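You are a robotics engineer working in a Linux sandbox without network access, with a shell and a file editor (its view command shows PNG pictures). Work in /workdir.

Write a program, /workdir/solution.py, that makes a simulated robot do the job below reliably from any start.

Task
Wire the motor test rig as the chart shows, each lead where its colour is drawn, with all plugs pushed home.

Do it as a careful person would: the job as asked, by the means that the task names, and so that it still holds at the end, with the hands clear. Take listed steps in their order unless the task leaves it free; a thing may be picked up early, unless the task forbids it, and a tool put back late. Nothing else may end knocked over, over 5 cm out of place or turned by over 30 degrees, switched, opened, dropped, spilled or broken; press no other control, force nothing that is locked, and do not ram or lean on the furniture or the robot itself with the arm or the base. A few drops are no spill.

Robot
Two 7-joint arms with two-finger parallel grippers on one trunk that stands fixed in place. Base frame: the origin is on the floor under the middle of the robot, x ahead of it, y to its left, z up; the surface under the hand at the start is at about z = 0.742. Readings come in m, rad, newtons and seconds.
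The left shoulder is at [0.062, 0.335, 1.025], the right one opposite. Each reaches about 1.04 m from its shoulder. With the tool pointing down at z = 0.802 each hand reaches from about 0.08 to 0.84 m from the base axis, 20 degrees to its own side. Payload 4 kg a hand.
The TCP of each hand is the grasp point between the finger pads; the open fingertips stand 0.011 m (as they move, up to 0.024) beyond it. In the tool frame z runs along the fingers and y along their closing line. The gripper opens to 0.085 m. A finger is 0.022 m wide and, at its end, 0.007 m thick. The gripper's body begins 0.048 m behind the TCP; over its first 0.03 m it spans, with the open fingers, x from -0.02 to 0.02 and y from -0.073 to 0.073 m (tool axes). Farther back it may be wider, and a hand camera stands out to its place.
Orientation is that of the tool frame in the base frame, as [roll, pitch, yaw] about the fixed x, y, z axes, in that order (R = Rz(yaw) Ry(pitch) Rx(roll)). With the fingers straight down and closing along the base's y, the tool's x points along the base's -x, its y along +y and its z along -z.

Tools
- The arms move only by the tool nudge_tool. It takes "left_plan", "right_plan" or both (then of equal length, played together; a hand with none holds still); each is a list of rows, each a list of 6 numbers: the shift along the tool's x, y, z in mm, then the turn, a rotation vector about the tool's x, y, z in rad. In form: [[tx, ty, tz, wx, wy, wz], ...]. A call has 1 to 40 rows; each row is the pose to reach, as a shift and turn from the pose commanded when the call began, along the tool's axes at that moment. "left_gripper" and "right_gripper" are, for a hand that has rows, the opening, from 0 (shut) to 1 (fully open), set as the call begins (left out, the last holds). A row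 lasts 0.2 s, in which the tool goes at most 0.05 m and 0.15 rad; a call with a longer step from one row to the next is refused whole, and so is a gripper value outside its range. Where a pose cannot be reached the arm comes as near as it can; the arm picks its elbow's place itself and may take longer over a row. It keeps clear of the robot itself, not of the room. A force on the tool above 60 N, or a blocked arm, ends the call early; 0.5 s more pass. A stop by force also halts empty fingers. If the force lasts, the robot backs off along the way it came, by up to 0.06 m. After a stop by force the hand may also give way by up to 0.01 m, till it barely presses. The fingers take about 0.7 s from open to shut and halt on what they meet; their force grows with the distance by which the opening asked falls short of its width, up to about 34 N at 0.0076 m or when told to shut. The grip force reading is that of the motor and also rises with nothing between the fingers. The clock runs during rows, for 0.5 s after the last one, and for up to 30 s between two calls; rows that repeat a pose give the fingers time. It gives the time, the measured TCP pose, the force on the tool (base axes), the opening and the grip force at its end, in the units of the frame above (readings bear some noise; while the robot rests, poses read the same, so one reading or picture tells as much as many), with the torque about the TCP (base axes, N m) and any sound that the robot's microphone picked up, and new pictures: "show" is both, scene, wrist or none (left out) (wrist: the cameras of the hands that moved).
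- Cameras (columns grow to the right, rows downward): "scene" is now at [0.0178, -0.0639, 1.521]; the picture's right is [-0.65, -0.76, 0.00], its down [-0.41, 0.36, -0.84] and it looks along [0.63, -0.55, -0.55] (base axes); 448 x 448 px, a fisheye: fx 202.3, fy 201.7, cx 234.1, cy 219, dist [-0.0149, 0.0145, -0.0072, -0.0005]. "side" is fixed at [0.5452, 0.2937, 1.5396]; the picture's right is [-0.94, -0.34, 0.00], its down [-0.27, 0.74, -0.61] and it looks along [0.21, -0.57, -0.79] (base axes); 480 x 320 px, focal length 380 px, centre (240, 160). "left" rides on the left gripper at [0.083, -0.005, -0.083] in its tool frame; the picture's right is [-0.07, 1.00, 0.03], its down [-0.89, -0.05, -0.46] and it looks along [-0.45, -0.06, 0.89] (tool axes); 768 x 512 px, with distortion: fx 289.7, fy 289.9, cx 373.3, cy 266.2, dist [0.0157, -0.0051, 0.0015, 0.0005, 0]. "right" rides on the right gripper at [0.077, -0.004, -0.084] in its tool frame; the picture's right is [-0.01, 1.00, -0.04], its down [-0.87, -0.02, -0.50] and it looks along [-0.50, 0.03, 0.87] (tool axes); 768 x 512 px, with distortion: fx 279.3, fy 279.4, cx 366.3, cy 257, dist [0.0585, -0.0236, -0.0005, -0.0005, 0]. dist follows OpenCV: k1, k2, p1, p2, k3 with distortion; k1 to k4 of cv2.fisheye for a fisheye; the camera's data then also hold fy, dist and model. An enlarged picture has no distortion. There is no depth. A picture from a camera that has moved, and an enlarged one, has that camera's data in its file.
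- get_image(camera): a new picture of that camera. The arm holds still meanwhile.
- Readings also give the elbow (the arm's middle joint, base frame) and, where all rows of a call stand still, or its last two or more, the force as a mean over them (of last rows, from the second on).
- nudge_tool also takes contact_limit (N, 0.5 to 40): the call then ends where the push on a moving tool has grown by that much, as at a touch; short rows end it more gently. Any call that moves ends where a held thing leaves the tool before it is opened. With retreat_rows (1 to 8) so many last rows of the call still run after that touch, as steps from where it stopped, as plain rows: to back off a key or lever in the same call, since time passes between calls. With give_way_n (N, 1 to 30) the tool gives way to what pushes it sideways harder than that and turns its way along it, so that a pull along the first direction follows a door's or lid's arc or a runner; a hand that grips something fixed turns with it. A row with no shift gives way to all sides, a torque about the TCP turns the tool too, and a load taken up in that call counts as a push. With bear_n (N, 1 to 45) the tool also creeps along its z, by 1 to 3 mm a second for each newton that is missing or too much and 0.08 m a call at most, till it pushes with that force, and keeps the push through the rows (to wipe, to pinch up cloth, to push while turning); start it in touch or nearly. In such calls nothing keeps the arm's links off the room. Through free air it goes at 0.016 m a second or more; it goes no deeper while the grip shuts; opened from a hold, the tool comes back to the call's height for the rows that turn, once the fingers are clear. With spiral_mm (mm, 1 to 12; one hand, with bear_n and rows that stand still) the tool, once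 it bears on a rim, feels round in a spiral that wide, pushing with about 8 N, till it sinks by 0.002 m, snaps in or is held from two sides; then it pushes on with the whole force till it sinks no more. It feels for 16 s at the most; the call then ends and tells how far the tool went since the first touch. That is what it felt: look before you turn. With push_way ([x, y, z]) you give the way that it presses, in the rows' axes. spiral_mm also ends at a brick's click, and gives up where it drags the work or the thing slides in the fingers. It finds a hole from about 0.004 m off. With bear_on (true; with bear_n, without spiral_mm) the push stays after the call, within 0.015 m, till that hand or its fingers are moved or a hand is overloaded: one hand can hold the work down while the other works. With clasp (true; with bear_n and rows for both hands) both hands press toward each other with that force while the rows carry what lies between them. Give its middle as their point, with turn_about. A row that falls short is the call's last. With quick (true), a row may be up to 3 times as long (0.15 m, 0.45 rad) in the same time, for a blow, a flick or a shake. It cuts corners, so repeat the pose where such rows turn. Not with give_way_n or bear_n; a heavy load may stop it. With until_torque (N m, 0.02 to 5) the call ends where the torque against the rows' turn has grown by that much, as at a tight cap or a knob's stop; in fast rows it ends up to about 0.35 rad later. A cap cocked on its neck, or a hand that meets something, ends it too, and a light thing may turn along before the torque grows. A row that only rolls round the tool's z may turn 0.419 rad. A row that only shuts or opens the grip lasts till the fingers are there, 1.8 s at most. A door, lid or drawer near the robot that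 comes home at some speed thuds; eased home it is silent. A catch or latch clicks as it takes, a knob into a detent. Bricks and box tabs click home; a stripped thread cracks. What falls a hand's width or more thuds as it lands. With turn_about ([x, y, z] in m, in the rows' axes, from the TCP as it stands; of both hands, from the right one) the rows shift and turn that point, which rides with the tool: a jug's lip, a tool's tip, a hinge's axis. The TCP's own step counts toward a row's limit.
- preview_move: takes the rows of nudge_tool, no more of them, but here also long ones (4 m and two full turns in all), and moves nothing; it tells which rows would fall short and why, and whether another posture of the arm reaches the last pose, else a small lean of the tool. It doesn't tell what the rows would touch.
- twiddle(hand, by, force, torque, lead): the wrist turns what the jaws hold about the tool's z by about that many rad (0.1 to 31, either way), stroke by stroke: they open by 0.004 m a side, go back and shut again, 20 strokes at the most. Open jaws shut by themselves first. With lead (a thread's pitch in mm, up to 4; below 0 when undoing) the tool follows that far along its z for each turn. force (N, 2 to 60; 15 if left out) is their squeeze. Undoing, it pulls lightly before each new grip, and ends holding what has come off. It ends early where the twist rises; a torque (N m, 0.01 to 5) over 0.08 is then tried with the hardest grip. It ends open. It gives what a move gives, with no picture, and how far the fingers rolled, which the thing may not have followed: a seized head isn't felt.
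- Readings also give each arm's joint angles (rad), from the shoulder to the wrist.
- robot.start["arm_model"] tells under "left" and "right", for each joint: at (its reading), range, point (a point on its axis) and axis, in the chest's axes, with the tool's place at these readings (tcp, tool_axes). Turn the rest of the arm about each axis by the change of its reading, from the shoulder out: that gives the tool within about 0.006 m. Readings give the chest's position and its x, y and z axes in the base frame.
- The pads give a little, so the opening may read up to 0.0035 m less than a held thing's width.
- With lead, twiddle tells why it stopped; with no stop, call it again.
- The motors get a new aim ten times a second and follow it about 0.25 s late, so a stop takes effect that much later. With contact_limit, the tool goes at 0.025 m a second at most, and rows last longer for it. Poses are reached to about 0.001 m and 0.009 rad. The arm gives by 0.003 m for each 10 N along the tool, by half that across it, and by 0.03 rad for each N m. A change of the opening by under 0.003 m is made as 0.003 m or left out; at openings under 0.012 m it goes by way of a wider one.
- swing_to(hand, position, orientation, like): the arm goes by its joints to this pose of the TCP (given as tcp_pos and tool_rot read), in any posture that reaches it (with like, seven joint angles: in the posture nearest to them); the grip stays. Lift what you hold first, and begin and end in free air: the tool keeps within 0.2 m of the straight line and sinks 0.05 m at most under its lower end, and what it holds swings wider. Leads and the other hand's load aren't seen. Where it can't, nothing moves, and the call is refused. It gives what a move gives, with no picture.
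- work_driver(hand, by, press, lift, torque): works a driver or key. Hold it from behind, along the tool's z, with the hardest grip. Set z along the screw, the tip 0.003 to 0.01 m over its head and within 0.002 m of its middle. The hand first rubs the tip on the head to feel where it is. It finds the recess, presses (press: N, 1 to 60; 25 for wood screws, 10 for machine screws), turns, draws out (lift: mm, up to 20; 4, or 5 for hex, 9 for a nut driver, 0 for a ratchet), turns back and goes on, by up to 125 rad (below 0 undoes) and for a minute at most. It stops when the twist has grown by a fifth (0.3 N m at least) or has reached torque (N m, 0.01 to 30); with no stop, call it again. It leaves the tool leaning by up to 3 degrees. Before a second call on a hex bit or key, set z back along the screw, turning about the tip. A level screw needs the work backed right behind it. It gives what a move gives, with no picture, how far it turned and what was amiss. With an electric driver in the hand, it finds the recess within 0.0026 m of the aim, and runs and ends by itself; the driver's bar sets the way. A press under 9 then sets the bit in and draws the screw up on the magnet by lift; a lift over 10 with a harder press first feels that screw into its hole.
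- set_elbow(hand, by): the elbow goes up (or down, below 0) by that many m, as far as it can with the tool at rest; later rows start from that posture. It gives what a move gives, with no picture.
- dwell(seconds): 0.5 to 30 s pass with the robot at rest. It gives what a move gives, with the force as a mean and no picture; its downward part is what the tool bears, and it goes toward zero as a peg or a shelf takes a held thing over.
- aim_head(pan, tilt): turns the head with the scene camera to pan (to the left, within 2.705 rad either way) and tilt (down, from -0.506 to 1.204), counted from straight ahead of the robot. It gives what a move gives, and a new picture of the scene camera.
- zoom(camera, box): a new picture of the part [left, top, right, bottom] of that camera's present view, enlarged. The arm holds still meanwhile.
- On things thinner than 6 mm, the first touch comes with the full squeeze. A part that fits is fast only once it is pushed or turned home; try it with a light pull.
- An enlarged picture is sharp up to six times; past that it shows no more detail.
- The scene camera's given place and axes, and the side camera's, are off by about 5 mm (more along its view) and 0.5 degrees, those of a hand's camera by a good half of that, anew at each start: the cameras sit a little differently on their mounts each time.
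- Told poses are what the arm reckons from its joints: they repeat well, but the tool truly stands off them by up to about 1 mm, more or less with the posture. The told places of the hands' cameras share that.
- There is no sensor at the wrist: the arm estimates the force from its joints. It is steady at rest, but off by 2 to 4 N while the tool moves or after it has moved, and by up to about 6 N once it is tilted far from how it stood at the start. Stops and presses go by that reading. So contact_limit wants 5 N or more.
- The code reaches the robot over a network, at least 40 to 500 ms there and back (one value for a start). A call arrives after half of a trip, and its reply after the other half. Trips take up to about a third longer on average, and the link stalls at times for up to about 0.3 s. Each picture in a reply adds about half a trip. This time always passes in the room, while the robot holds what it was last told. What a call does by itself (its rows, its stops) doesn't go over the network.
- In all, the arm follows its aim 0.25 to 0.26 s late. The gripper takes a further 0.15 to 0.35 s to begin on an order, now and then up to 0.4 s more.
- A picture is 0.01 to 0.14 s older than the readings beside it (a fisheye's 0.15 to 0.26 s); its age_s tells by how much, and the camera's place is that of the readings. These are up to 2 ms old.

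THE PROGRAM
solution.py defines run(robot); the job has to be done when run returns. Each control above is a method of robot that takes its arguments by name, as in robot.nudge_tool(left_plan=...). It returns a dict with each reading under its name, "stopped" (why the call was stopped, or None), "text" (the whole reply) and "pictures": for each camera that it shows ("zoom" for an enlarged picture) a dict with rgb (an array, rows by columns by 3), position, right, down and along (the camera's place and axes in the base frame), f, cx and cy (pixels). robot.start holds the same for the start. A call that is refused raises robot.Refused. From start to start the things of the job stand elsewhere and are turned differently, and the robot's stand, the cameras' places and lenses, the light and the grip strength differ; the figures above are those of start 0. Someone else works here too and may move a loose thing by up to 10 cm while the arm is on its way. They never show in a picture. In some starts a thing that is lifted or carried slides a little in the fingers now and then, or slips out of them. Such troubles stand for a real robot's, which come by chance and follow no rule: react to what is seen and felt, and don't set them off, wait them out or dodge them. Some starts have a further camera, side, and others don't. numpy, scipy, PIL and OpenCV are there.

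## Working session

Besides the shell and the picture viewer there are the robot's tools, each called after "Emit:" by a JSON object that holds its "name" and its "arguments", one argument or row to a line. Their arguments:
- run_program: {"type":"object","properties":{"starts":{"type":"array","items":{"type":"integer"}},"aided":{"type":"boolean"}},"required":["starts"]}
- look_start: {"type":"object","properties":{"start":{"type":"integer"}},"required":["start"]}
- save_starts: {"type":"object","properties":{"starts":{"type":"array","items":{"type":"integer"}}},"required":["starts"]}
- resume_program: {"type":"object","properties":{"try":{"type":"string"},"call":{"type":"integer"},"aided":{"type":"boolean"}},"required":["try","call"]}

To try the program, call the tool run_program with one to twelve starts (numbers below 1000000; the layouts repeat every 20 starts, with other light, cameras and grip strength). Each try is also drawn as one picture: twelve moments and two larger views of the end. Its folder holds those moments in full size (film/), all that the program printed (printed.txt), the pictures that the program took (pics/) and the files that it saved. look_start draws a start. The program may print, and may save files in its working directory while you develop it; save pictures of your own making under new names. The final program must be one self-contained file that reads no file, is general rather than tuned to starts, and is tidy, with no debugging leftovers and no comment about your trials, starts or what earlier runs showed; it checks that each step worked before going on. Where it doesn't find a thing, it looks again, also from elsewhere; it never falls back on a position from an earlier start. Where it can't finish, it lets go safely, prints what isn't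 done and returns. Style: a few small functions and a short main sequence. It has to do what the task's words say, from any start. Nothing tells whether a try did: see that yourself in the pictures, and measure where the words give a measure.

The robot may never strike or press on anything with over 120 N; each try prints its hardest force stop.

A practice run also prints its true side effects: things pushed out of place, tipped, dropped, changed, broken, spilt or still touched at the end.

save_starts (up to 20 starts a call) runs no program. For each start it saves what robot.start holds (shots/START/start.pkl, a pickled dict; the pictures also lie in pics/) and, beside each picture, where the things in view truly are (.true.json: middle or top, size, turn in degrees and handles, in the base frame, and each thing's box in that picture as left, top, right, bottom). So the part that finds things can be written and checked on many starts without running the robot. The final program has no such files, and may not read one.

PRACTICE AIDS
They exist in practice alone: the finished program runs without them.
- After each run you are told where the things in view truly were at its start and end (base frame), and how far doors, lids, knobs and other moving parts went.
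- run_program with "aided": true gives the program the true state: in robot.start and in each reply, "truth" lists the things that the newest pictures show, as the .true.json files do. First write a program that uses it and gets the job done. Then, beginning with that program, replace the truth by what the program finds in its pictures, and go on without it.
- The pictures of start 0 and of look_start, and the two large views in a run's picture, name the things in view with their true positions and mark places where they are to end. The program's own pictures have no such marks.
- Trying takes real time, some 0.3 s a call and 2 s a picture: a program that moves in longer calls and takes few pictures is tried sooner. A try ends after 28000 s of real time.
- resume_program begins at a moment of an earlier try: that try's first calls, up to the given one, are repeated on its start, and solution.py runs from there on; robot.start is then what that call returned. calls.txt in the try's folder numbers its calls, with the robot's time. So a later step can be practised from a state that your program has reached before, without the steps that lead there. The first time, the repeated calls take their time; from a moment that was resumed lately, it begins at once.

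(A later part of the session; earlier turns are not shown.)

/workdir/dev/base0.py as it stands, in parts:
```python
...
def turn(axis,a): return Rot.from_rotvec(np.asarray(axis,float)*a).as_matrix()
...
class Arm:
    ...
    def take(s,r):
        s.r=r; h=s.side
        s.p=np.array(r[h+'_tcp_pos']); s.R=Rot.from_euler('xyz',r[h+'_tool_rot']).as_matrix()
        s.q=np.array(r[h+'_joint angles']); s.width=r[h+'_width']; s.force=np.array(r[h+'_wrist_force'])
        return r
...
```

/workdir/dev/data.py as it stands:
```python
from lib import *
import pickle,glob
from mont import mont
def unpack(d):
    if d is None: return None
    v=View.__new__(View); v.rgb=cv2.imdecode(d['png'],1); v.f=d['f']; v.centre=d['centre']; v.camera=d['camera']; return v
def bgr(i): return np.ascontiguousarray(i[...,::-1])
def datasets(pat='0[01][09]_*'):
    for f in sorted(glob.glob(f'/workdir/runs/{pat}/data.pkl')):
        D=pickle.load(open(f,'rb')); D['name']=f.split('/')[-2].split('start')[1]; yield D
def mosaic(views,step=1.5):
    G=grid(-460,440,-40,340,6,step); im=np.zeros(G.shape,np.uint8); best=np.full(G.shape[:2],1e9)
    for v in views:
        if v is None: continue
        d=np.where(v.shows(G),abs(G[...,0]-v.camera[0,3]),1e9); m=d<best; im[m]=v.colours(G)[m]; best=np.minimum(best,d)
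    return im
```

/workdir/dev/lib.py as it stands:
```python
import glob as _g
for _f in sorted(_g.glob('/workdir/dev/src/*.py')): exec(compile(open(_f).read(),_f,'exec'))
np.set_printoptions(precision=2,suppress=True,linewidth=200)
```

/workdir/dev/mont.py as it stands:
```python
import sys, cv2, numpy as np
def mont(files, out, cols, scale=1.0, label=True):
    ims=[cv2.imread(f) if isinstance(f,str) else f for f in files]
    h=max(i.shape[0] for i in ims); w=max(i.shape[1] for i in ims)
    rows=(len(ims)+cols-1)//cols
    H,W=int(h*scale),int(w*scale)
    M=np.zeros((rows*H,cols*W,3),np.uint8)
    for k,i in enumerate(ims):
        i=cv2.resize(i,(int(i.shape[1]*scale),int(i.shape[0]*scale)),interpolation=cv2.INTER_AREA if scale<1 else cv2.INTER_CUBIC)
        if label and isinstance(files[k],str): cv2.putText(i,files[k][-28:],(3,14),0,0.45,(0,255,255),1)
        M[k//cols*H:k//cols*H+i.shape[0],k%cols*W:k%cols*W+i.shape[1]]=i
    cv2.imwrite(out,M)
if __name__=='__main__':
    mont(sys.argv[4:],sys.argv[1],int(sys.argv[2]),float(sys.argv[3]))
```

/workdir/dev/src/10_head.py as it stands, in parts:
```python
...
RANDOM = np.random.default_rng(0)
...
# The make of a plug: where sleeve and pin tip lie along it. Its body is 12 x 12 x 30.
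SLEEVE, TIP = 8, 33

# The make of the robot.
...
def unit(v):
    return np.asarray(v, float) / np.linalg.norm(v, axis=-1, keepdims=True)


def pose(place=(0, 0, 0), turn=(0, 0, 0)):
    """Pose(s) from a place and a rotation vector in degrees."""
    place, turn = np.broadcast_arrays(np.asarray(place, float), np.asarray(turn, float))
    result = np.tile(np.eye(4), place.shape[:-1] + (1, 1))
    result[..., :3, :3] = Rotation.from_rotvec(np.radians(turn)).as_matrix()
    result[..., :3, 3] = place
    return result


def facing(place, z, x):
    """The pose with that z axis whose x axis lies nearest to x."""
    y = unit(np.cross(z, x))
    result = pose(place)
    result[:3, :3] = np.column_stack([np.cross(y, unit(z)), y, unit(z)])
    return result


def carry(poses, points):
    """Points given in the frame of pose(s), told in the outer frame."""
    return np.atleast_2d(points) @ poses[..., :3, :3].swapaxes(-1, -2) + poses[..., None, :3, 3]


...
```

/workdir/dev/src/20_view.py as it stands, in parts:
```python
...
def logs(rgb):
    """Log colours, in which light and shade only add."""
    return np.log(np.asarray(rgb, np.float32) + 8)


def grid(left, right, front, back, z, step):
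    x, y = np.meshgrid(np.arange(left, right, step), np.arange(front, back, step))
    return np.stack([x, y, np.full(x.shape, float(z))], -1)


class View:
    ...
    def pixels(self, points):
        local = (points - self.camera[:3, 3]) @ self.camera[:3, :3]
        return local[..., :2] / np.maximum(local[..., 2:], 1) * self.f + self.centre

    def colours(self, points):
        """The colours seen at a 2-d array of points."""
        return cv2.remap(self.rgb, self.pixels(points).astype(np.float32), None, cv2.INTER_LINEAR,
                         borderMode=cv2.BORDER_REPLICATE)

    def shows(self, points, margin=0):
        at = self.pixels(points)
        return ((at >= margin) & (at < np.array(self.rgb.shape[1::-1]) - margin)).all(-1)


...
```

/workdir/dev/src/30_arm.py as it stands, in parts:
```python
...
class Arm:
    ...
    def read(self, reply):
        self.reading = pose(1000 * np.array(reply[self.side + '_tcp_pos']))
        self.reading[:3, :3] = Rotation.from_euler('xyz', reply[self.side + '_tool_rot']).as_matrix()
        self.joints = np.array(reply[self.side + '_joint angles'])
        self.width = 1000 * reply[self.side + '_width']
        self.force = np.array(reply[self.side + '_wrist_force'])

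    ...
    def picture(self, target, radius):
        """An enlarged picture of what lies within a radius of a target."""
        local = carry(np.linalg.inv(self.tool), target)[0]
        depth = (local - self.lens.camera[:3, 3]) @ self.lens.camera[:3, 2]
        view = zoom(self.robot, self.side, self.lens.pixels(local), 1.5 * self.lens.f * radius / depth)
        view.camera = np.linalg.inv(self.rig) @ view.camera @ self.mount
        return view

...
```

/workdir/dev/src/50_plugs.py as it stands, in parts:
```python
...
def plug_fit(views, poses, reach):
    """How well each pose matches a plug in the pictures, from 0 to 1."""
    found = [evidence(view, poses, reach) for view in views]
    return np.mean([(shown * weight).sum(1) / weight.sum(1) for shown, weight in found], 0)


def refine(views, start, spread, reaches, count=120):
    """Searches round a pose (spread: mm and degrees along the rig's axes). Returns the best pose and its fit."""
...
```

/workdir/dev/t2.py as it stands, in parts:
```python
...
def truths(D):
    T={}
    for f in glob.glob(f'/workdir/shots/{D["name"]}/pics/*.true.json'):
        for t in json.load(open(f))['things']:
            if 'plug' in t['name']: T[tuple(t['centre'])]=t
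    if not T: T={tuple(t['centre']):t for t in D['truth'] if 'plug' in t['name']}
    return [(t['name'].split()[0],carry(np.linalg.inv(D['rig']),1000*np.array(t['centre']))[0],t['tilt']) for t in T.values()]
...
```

View /workdir/view/a.png

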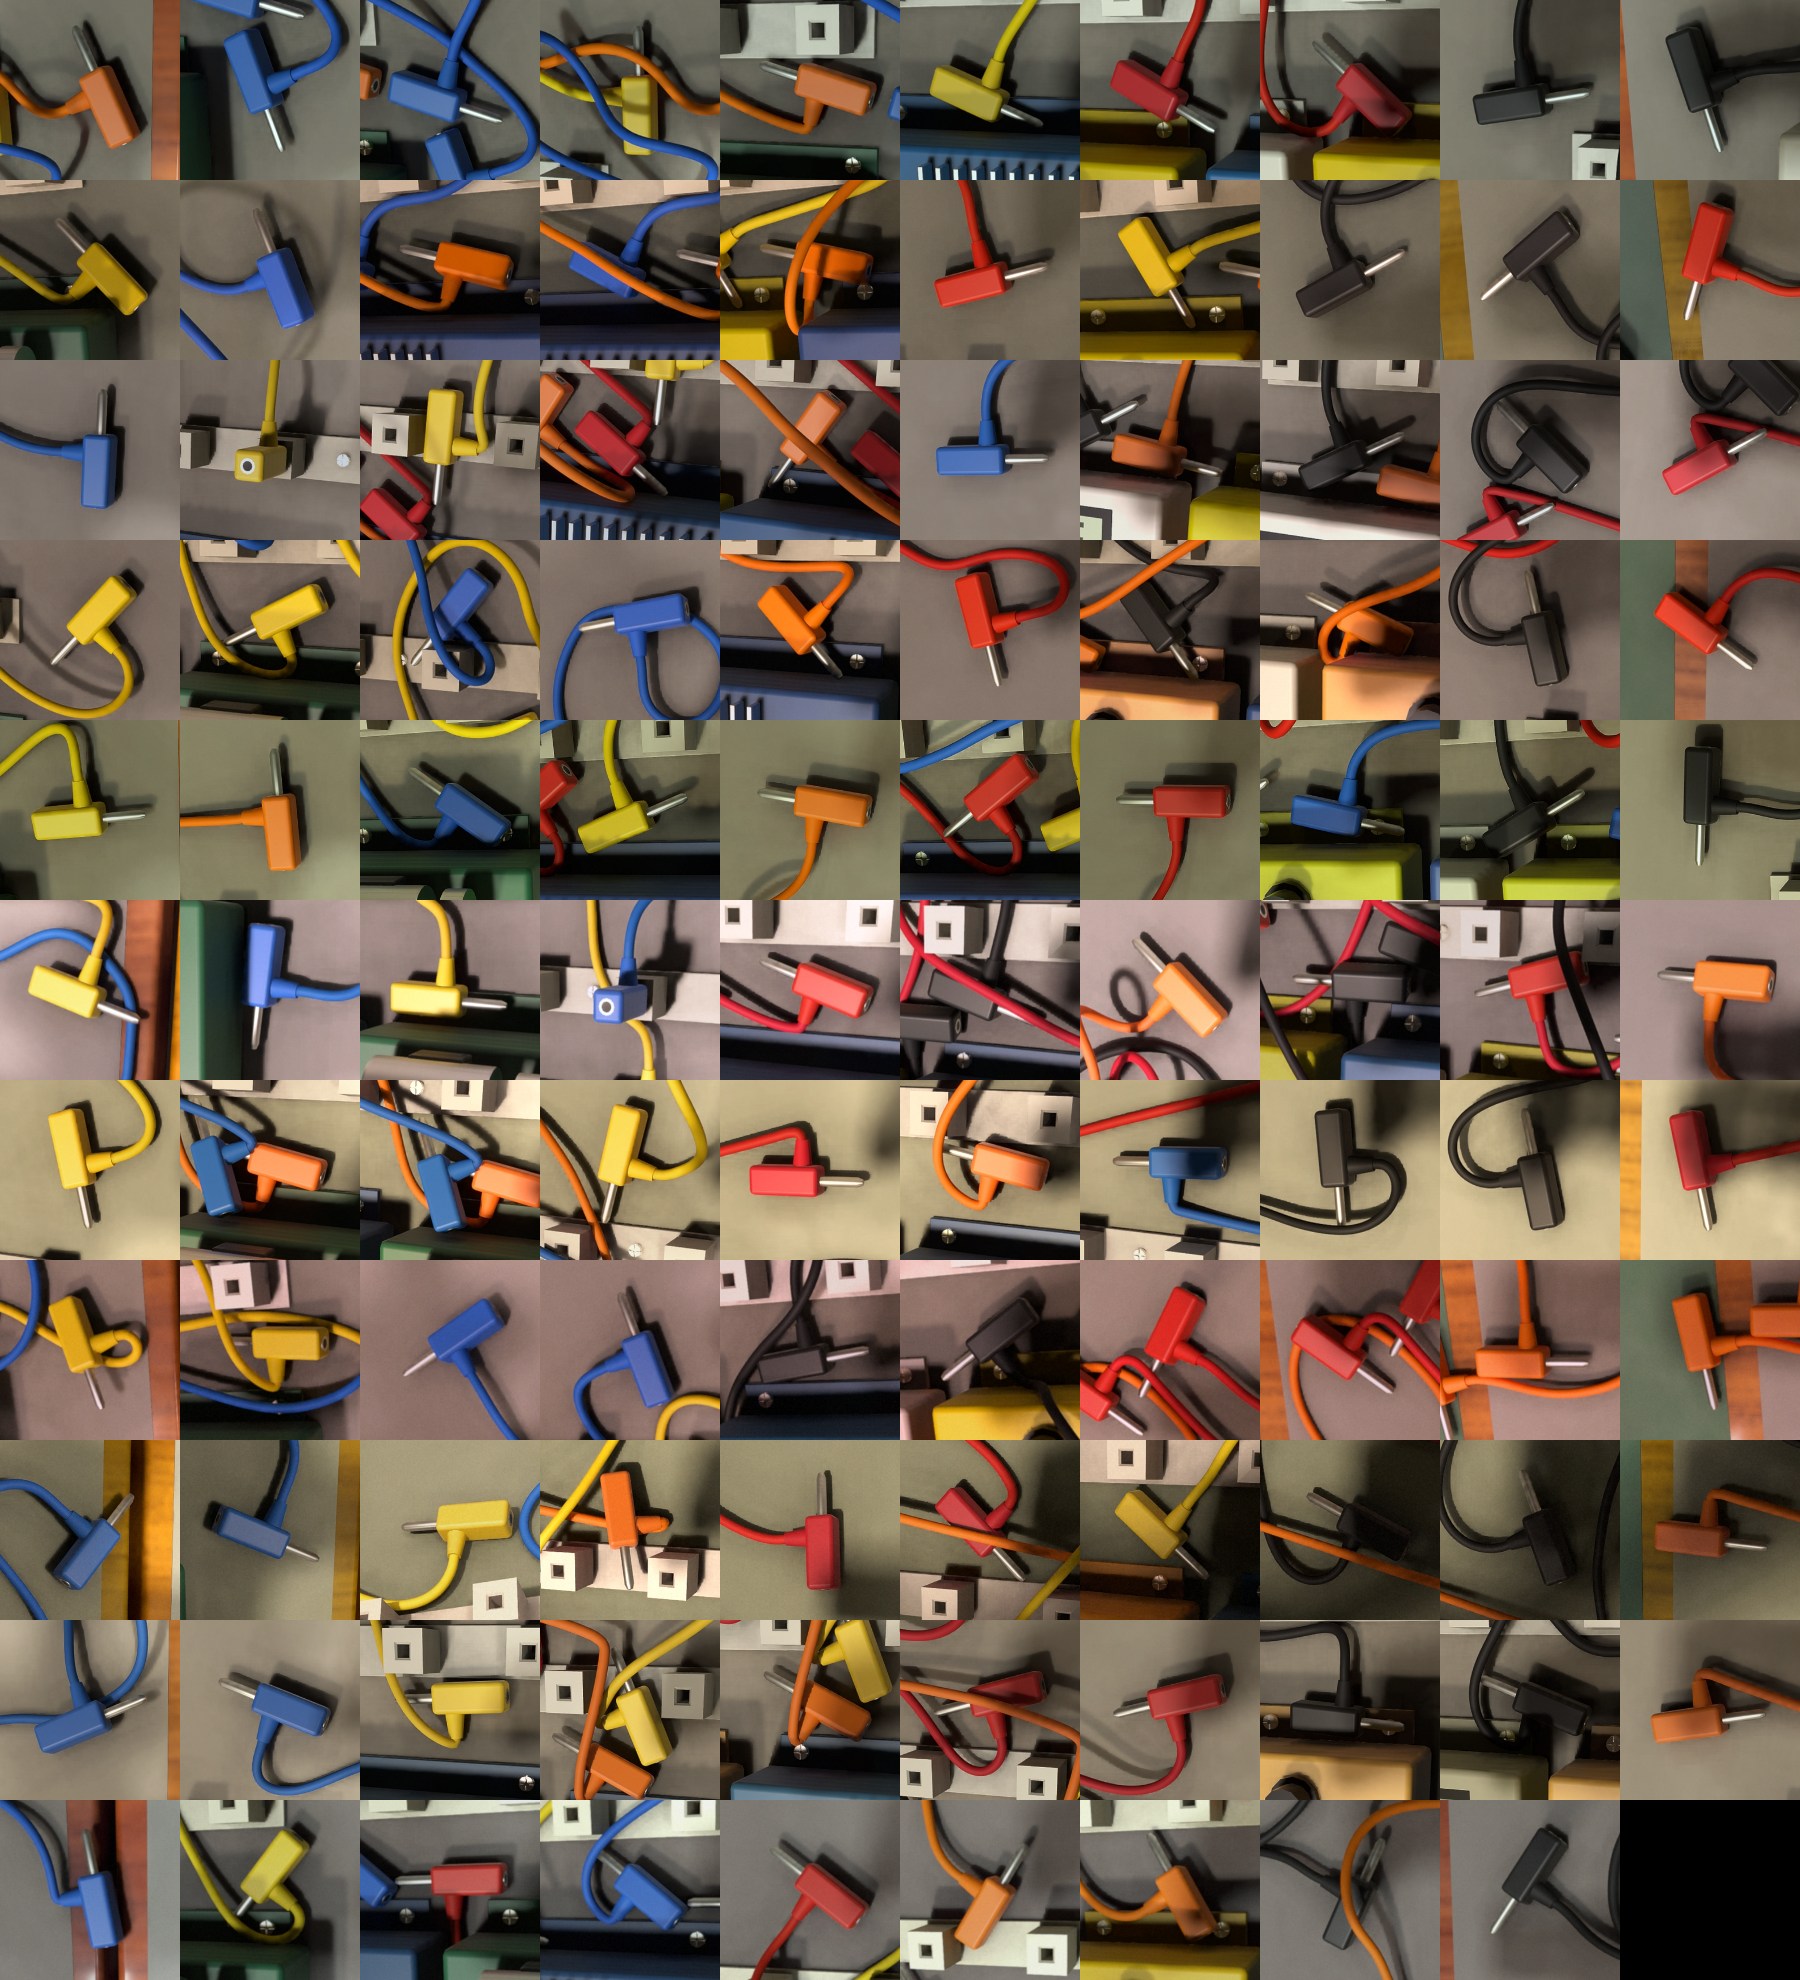

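```bash
cd /workdir/dev && cat >> data.py <<'E'
EDGES=[(np.array(a)*[6,6,15],np.array(b)*[6,6,15]) for a in product((-1,1),repeat=3) for b in product((-1,1),repeat=3) if a<b and sum(i!=j for i,j in zip(a,b))==1]+[(15*Z,33*Z),(6*X+8*Z,16*X+8*Z)]
def crop(v,p,poses=(),text='',n=180,r=34):
    c=v.pixels(p); h=v.f*r/np.linalg.norm(v.camera[:3,3]-p); k=n/2/h
    M=np.array([[k,0,n/2-c[0]*k],[0,k,n/2-c[1]*k]])
    im=bgr(cv2.warpAffine(v.rgb,M,(n,n),flags=cv2.INTER_LINEAR))
    im=(255*(im/255)**0.7).astype(np.uint8)
    for P,col in zip(poses,((0,255,0),(255,0,255),(255,255,0))):
        for a,b in EDGES:
            q=(v.pixels(carry(P,np.array([a,b])))-c)*k+n/2
            cv2.line(im,tuple((q[0]*16).astype(int)),tuple((q[1]*16).astype(int)),col,1,cv2.LINE_AA,4)
    cv2.putText(im,text,(2,12),0,0.42,(0,0,0),3); cv2.putText(im,text,(2,12),0,0.42,(255,255,255),1)
    return im
def sheet(ims,cols,out='/workdir/view/a.png'):
    ims=list(ims); ims+=[np.zeros_like(ims[0])]*(-len(ims)%cols)
    cv2.imwrite(out,np.vstack([np.hstack(ims[i:i+cols]) for i in range(0,len(ims),cols)]))
E
cat > t3.py <<'E'
from data import *
import time
ims=[];GT={}
for D in datasets():
    GT[D['name']]=[]
    for p,vs in D['close']:
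        V=[unpack(v) for v in vs if v]
        if not V: GT[D['name']].append(None); continue
        t=time.time()
        C=[facing(p,[np.cos(a),np.sin(a),0],Z)@pose(turn=r*Z)@pose([-4,0,-9]) for a in np.radians(np.arange(0,360,6)) for r in range(-120,121,30)]
        C+=[facing(p,-Z,[np.cos(a),np.sin(a),0])@pose([-4,0,-9]) for a in np.radians(np.arange(0,360,10))]
        C=np.array(C); f=plug_fit(V,C,2)
        R=[refine(V,C[i],[1.5,1.5,1.5,8,8,5],(2,2,1.5,1.5,1,1,.7,.7)) for i in np.argsort(-f)[:5]]
        P,f=max(R,key=lambda r:r[1]-0.02*np.linalg.norm(carry(r[0],[4,0,9])[0]-p))
        e=carry(P,[4,0,9])[0]-p
        GT[D['name']].append(P)
        ims.append(crop(V[0],P[:3,3],[P],f"{D['name']} {f:.2f} {e[0]:.1f} {e[1]:.1f} {e[2]:.1f}",n=160))
    print(D['name'],time.time()-t)
pickle.dump(GT,open('gt.pkl','wb'))
sheet(ims,11)
E
python3 t3.py
```

```text
0 0.20516490936279297
1 0.18675684928894043
10 0.18357157707214355
14 0.1717379093170166
15 0.19900918006896973
16 0.2097465991973877
2 0.2244422435760498
3 0.18655037879943848
4 0.19486784934997559
5 0.16198945045471191
8 0.16298198699951172
```

View /workdir/view/a.png

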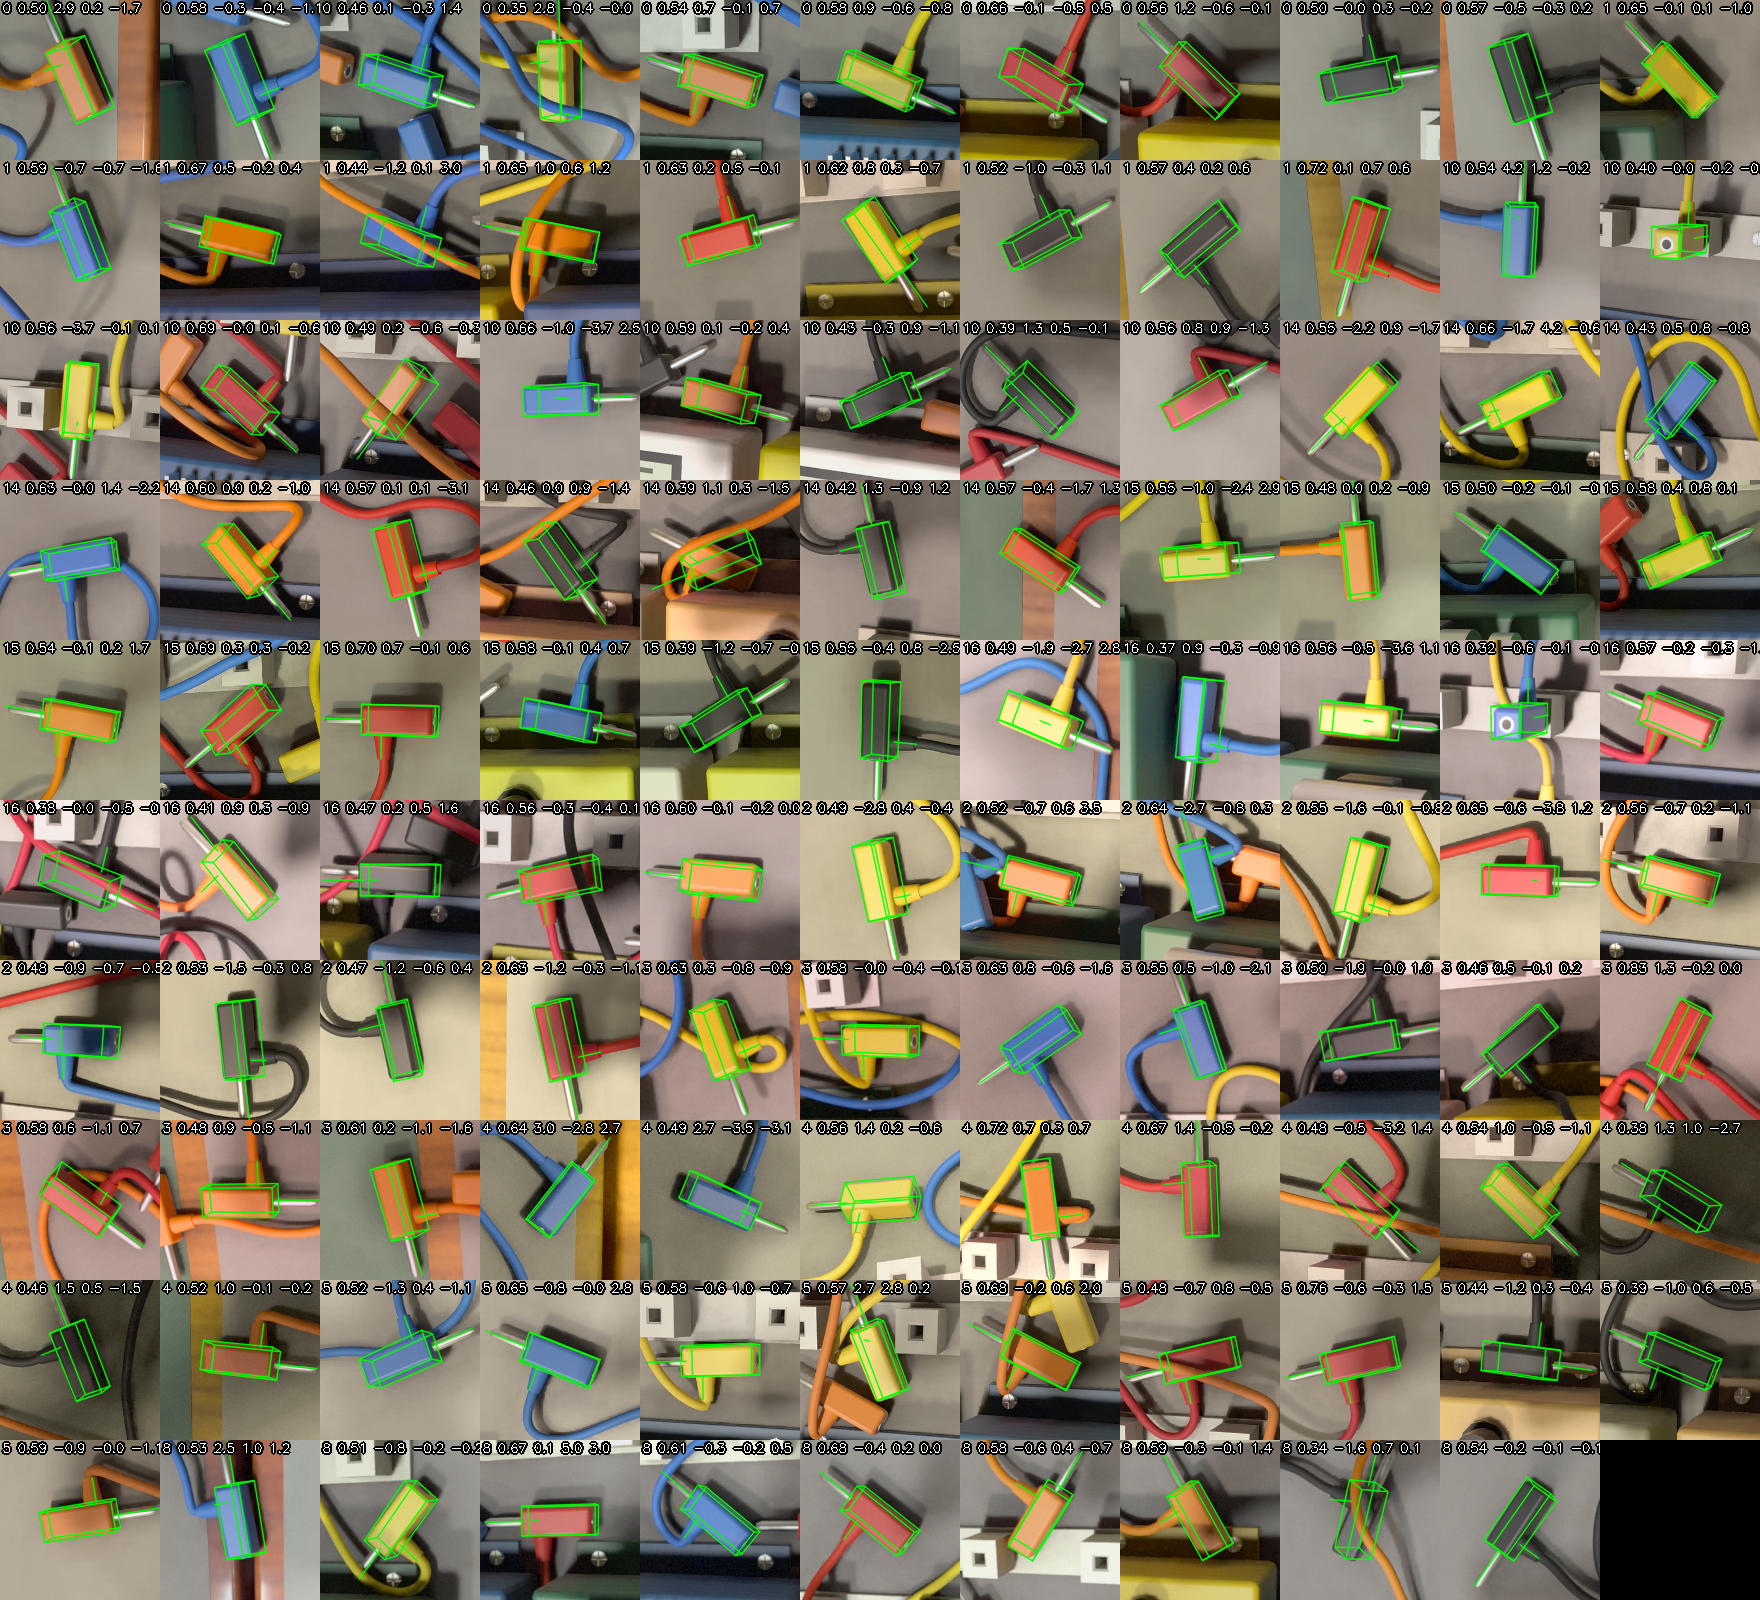

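```bash
cd /workdir/dev && cat > t4.py <<'E'
from data import *
from t2 import truths
GT=pickle.load(open('gt.pkl','rb'))
for D in datasets():
    T=truths(D)
    S=[unpack(v) for v in D['survey'] if v]
    G=grid(-310,310,140,280,0,8)
    greys=[np.median(v.colours(G)[v.shows(G)],0) for v in S]
    out={}
    for (p,vs),P in zip(D['close'],GT[D['name']]):
        if P is None: continue
        n=min(T,key=lambda t:np.linalg.norm(t[1]-p))[0]
        pts=carry(P,np.array([[x,y,z] for x in (-3,0,3) for y in (-3,0,3) for z in range(-11,12,2)]))[None]
        i=np.argmin([abs(v.camera[0,3]-p[0]) for v in S])
        for v in [S[i]]+[unpack(v) for v in vs if v]:
            c=(v.colours(pts)/greys[i]).astype(np.float32)
            h=cv2.cvtColor(c,cv2.COLOR_RGB2HSV)[0]; h[:,0]=(h[:,0]+60)%360-60
            out.setdefault(n,[]).append(np.median(h,0))
    print(D['name'],' '.join(str(g.astype(int)) for g in greys))
    print('    ',' | '.join(f"{n[:3]} "+(f"h{np.min(o,0)[0]:.0f}..{np.max(o,0)[0]:.0f} " if n!='black' else '')+f"s{np.min(o,0)[1]:.2f}..{np.max(o,0)[1]:.2f} v{np.min(o,0)[2]:.1f}..{np.max(o,0)[2]:.1f}" for n,o in sorted(out.items())))
E
python3 t4.py; python3 - <<'E'
import sys; sys.path.insert(0,'/workdir/dev')
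from data import *
GT=pickle.load(open('/workdir/dev/gt.pkl','rb')); ims=[]
for D in datasets():
    for n,i in (('10',5),('15',0),('0',8),('5',7),('15',8),('4',7),('16',7),('8',7)):
        if D['name']==n: ims.append(crop(unpack(D['close'][i][1][1]),D['close'][i][0],n=450,r=32))
sheet(ims,4)
E
```

```text
0 [114 109  96] [116 114 100] [137 135 118]
     bla s0.12..0.17 v0.3..0.7 | blu h220..221 s0.56..0.68 v1.4..1.9 | ora h19..24 s0.49..0.69 v1.4..1.7 | red h-6..-2 s0.59..0.77 v0.6..1.4 | yel h51..55 s0.56..0.69 v0.9..1.6
1 [119 105  89] [122 111  94] [132 121 107]
     bla s0.09..0.12 v0.4..0.5 | blu h223..226 s0.63..0.76 v1.3..2.0 | ora h26..28 s0.92..1.00 v1.3..1.7 | red h3..5 s0.68..0.86 v1.5..1.9 | yel h49..52 s0.78..0.95 v1.2..2.0
10 [127 114 106] [134 122 112] [152 140 131]
     bla s0.03..0.12 v0.2..0.4 | blu h218..220 s0.55..0.72 v1.3..1.7 | ora h20..22 s0.46..0.83 v0.4..1.7 | red h-6..18 s0.58..0.75 v0.9..1.4 | yel h50..54 s0.52..0.76 v0.6..1.6
14 [127 106  96] [131 114 103] [147 130 120]
     bla s0.03..0.07 v0.2..0.5 | blu h221..224 s0.59..0.75 v1.1..1.9 | ora h26..32 s0.69..0.99 v0.9..1.9 | red h8..8 s0.70..0.86 v1.0..1.9 | yel h54..61 s0.65..0.75 v1.1..1.8
15 [131 122  92] [125 120  91] [150 145 113]
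     bla s0.12..0.18 v0.3..0.5 | blu h223..225 s0.65..0.78 v0.6..1.6 | ora h25..30 s0.59..0.94 v1.4..1.7 | red h1..3 s0.66..0.79 v1.1..1.5 | yel h54..69 s0.41..0.84 v1.3..1.7
16 [167 139 131] [163 140 135] [202 175 169]
     bla s0.04..0.06 v0.2..0.8 | blu h215..221 s0.43..0.57 v0.7..1.5 | ora h28..43 s0.36..0.86 v0.9..1.6 | red h2..5 s0.44..0.84 v0.4..1.6 | yel h55..112 s0.16..0.47 v1.2..1.5
2 [178 157 123] [192 174 132] [214 193 147]
     bla s0.06..0.24 v0.1..0.5 | blu h219..221 s0.66..0.74 v0.5..1.4 | ora h12..22 s0.31..0.74 v0.7..1.3 | red h-11..-7 s0.58..0.75 v0.7..1.4 | yel h45..73 s0.32..0.57 v1.0..1.3
3 [155 123 113] [152 122 112] [172 139 134]
     bla s0.08..0.12 v0.1..0.7 | blu h219..222 s0.60..0.75 v1.2..1.6 | ora h24..29 s0.59..0.83 v1.3..1.6 | red h-1..3 s0.51..0.85 v1.0..1.4 | yel h54..70 s0.46..0.86 v1.3..1.6
4 [139 118  86] [130 119  90]
     bla s0.15..0.22 v0.1..0.6 | blu h223..227 s0.09..0.66 v1.3..2.0 | ora h13..23 s0.52..0.79 v0.6..1.9 | red h-10..-5 s0.63..0.76 v0.6..1.5 | yel h44..55 s0.49..0.82 v0.4..1.8
5 [141 123 103] [157 142 121] [163 150 130]
     bla s0.08..0.20 v0.1..0.7 | blu h219..223 s0.47..0.71 v1.0..1.3 | ora h22..26 s0.62..0.84 v0.4..1.4 | red h-2..2 s0.64..0.69 v0.4..1.2 | yel h49..55 s0.48..0.61 v0.6..1.5
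8 [119 111 103] [113 108 102] [129 126 120]
     bla s0.09..0.13 v0.3..0.8 | blu h219..220 s0.52..0.71 v1.2..1.8 | ora h26..27 s0.58..0.88 v1.3..2.0 | red h1..2 s0.53..0.75 v1.1..1.6 | yel h55..63 s0.50..0.57 v1.4..1.8
```

View /workdir/view/a.png

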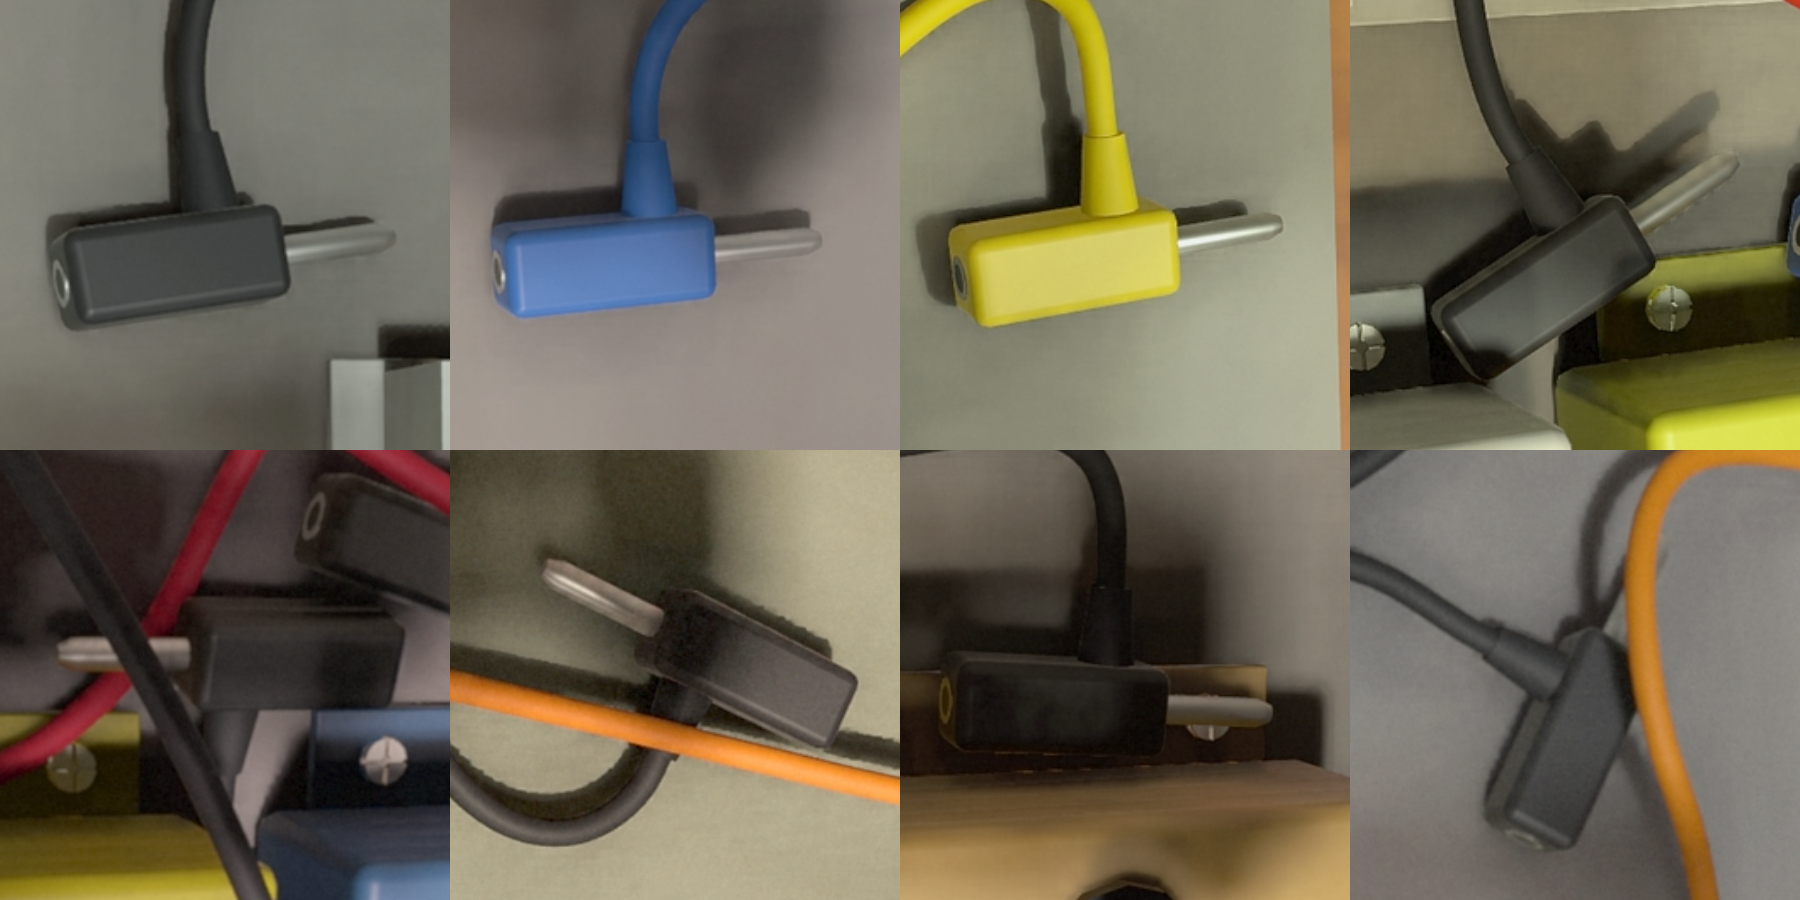

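```bash
cd /workdir/dev && cat > src/50_plugs.py <<'E'
# ---------------------------------------------------------------- finding plugs

Plug = namedtuple('Plug', 'pose colour fit')


def colour_masks(rgb, grey):
    """How much each pixel has each of the leads' colours, from 0 to 1; grey is how the mat looks."""
    balanced = np.minimum(rgb / grey, 255 / grey.max()).astype(np.float32)
    hue, saturation, value = cv2.split(cv2.cvtColor(balanced, cv2.COLOR_RGB2HSV))
    vivid = np.interp(saturation * value / (value + 0.15), (0.18, 0.36), (0, 1))
    masks = [vivid * np.interp((hue + 60) % 360 - 60, HUES[name], (0, 1, 1, 0)) for name in COLOURS[1:]]
    return np.float32([(1 - vivid) * np.interp(value, (0.4, 0.95), (1, 0))] + masks)


def edge_field(rgb):
    """The edges of a picture, as complex numbers whose angle is twice that of the edge."""
    smooth = cv2.GaussianBlur(logs(rgb), None, 0.9)
    down, right = np.gradient(smooth, axis=(0, 1))
    field = ((down - 1j * right) ** 2).sum(-1)
    return field / (cv2.dilate(abs(field), np.ones((3, 3))) + 0.0015)


def outline_strokes():
    """The strokes of a plug's outline: ends, radii, half size of the core, side, and what counts along it."""
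    solid, metal, inside = (1, 1, -0.6, -0.4), (1, -0.6, 0, 0), (0, 1, 0, -1)     # edge, colour within, without, bias
    core = np.array([4.8, 4.8, 13.8])
    strokes = [((z * Z, (z + 13) * Z), (1.2, 1.2), core * (1 - Z), solid) for z in (-13, 0)]
    strokes += [((-4.8 * way, 4.8 * way), (1.2, 1.2), core * (1 - way), solid) for way in (X, Y)]
    strokes += [((7.5 * X + SLEEVE * Z, 16 * X + SLEEVE * Z), (3.7, 2.8), 0 * core, solid),
                ((16 * Z, 31 * Z), (2, 2), 0 * core, metal), ((-12 * Z, 12 * Z), (2, 2), 0 * core, inside)]
    return [np.float32(column) for column in zip(*[stroke + (side,) for stroke in strokes for side in (-1, 1)])]


class Matcher:
    """Tells how well plugs in given poses agree with one picture."""
    ends, radii, cores, weights, sides = outline_strokes()

    def __init__(self, view, grey, target):
        self.view = view
        self.scale = view.f / np.linalg.norm(target - view.camera[:3, 3])       # pixels to a mm
        self.masks = colour_masks(cv2.GaussianBlur(view.rgb, None, 0.7), grey)
        self.edges = edge_field(view.rgb)
        self.blurred = {}

    def harmonics(self, blur):
        if blur not in self.blurred:
            both = np.dstack([self.edges, self.edges ** 2 / (abs(self.edges) + 1e-6)]).astype(np.complex64)
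            sigma = blur * self.scale
            both = cv2.GaussianBlur(both.view(np.float32), None, sigma) * np.float32(np.hypot(1, sigma))
            self.blurred[blur] = both.view(np.complex64).reshape(-1, 2).T.copy()
        return self.blurred[blur]

    def index(self, at):
        height, width = self.edges.shape
        return (at.imag + 0.5).clip(0, height - 1).astype(int) * width + (at.real + 0.5).clip(0, width - 1).astype(int)

    def fits(self, poses, colours, blur):
        sight = np.einsum('ni,nij->nj', poses[:, :3, 3] - self.view.camera[:3, 3], poses[:, :3, :3])
        out = unit(np.cross(self.ends[:, 1] - self.ends[:, 0], sight[:, None]) * self.sides[:, None])[:, :, None]
        rim = self.ends + np.sign(out) * self.cores[:, None] + out * self.radii[..., None]
        rim = self.view.pixels(carry(poses, rim.reshape(len(poses), -1, 3))).astype(np.float32).view(np.complex64)
        start, run = rim[:, ::2, 0], rim[:, 1::2, 0] - rim[:, ::2, 0]
        spots = start + run * np.float32([0.1, 0.37, 0.63, 0.9])[:, None, None]
        way = run / (abs(run) + 1e-6)
        twice, fourfold = self.harmonics(blur).take(self.index(spots), 1).mean(1)
        edge = np.minimum((twice * way.conj() ** 2 + fourfold * way.conj() ** 4).real / 2, 1)
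        step = 1j * way * self.sides * np.float32((0.5 + blur) * self.scale)
        inner, outer = (self.masks.take(self.index(spots + side * step) + np.reshape(colours, (-1, 1)) * self.edges.size)
                        .mean(0) for side in (1, -1))
        worth = sum(weight * cue for weight, cue in zip(self.weights.T, (edge, inner, outer, 1)))
        return (worth * abs(run)).sum(1) / self.scale / 170


def refine(matchers, poses, colours, spread, blurs, count=40):
    """Improves each pose by trying others round it (spread: mm and degrees in its own axes). Also gives the fits."""
    rows = np.arange(len(poses))[:, None]
    colours = np.repeat(np.broadcast_to(colours, len(poses)), count)
    for blur in blurs:
        steps = RANDOM.normal(size=(len(poses), count, 6)) * spread * blur
        tries = (poses[:, None] @ pose(steps[..., :3], steps[..., 3:])).reshape(-1, 4, 4)
        fits = sum(matcher.fits(tries, colours, blur) for matcher in matchers).reshape(-1, count)
        step = steps[rows, np.argsort(-fits)[:, :count // 10]].mean(1)
        poses = poses @ pose(step[:, :3], step[:, 3:])
    return poses, np.mean([matcher.fits(poses, colours[::count], 0.5) for matcher in matchers], 0)


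def ways_round(poses, step):
    """The poses turned end for end and rolled in steps."""
    turns = np.array([pose(turn=flip * X) @ pose(turn=roll * Z) for flip in (0, 180) for roll in range(0, 360, step)])
    return poses[..., None, :, :] @ turns


def fit_plug(matchers, rough):
    """The pose of a plug, in all six freedoms, from pictures taken from several sides."""
    shifts = pose(np.outer((-3, 2, 8, 16), Z))
    poses = ways_round(shifts @ rough.pose, 30).reshape(-1, 4, 4)
    for keep, blurs in ((16, (2, 1.5, 1.5)), (5, (1.2, 1, 1, 0.7)), (1, (0.7, 0.7, 0.5, 0.5, 0.5, 0.3, 0.3, 0.3))):
        poses, fits = refine(matchers, poses, rough.colour, (1, 1, 1, 4, 4, 8), blurs, 30)
        best = np.argsort(-fits)[:keep]
        poses = poses[best]
    return Plug(poses[0], rough.colour, fits.max())


E
python3 - <<'E'
import re
p='/workdir/dev/src/10_head.py'; s=open(p).read()
s=s.replace("""SLEEVE, TIP = 8, 33
""","""SLEEVE, TIP = 7, 33
COLOURS = ('black', 'red', 'orange', 'yellow', 'blue')
HUES = dict(red=(-35, -20, 9, 16), orange=(9, 16, 35, 44), yellow=(35, 44, 70, 85), blue=(190, 210, 235, 255))
""")
s=s.replace("Rotation.from_rotvec(np.radians(turn)).as_matrix()\n","Rotation.from_rotvec(np.radians(turn).reshape(-1, 3)).as_matrix().reshape(turn.shape + (3,))\n")
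open(p,'w').write(s)
E
cat > t3.py <<'E'
from data import *
from t2 import truths
import time
OLD=pickle.load(open('gt.pkl','rb')); GT={}
ims=[];E=[];rs=np.random.default_rng(1)
for D in datasets():
    T=truths(D); GT[D['name']]=[]
    S=[unpack(v) for v in D['survey'] if v]; G=grid(-310,310,140,280,0,8)
    grey=np.median(np.concatenate([v.colours(G)[v.shows(G)] for v in S]),0)
    for (p,vs),P0 in zip(D['close'],OLD[D['name']]):
        V=[unpack(v) for v in vs if v]
        n=min(T,key=lambda t:np.linalg.norm(t[1]-p))[0]
        t=time.time()
        M=[Matcher(v,grey,p) for v in V]
        if abs(P0[2,2])<0.7: P0=facing(P0[:3,3]*[1,1,0]+7*Z+rs.normal(size=3)*[1.5,1.5,0],P0[:3,2]*[1,1,0]+rs.normal(size=3)*[.08,.08,0],Z)
        P,c,f=fit_plug(M,Plug(P0,COLOURS.index(n),0))
        e=carry(P,[4,0,9])[0]-p; E.append(np.r_[e,e@P[:3,:3]])
        GT[D['name']].append((P,c,f))
        ims.append(crop(V[0],P[:3,3],[P],f"{D['name']} {f:.2f} {e[0]:.1f} {e[1]:.1f} {e[2]:.1f}",n=160))
print(time.time()-t)
E=np.array(E); print(np.median(E,0),np.percentile(abs(E),[50,90,97],axis=0))
pickle.dump(GT,open('gt2.pkl','wb'))
sheet(ims,11)
E
python3 t3.py
```

```text
0.3825209140777588
[-0.02 -0.01 -0.34 -0.07 -0.42  0.2 ] [[0.52 0.35 0.63 0.39 0.67 0.42]
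 [1.35 0.87 1.82 1.2  1.82 1.18]
 [2.64 1.64 3.49 1.89 3.21 1.72]]
```

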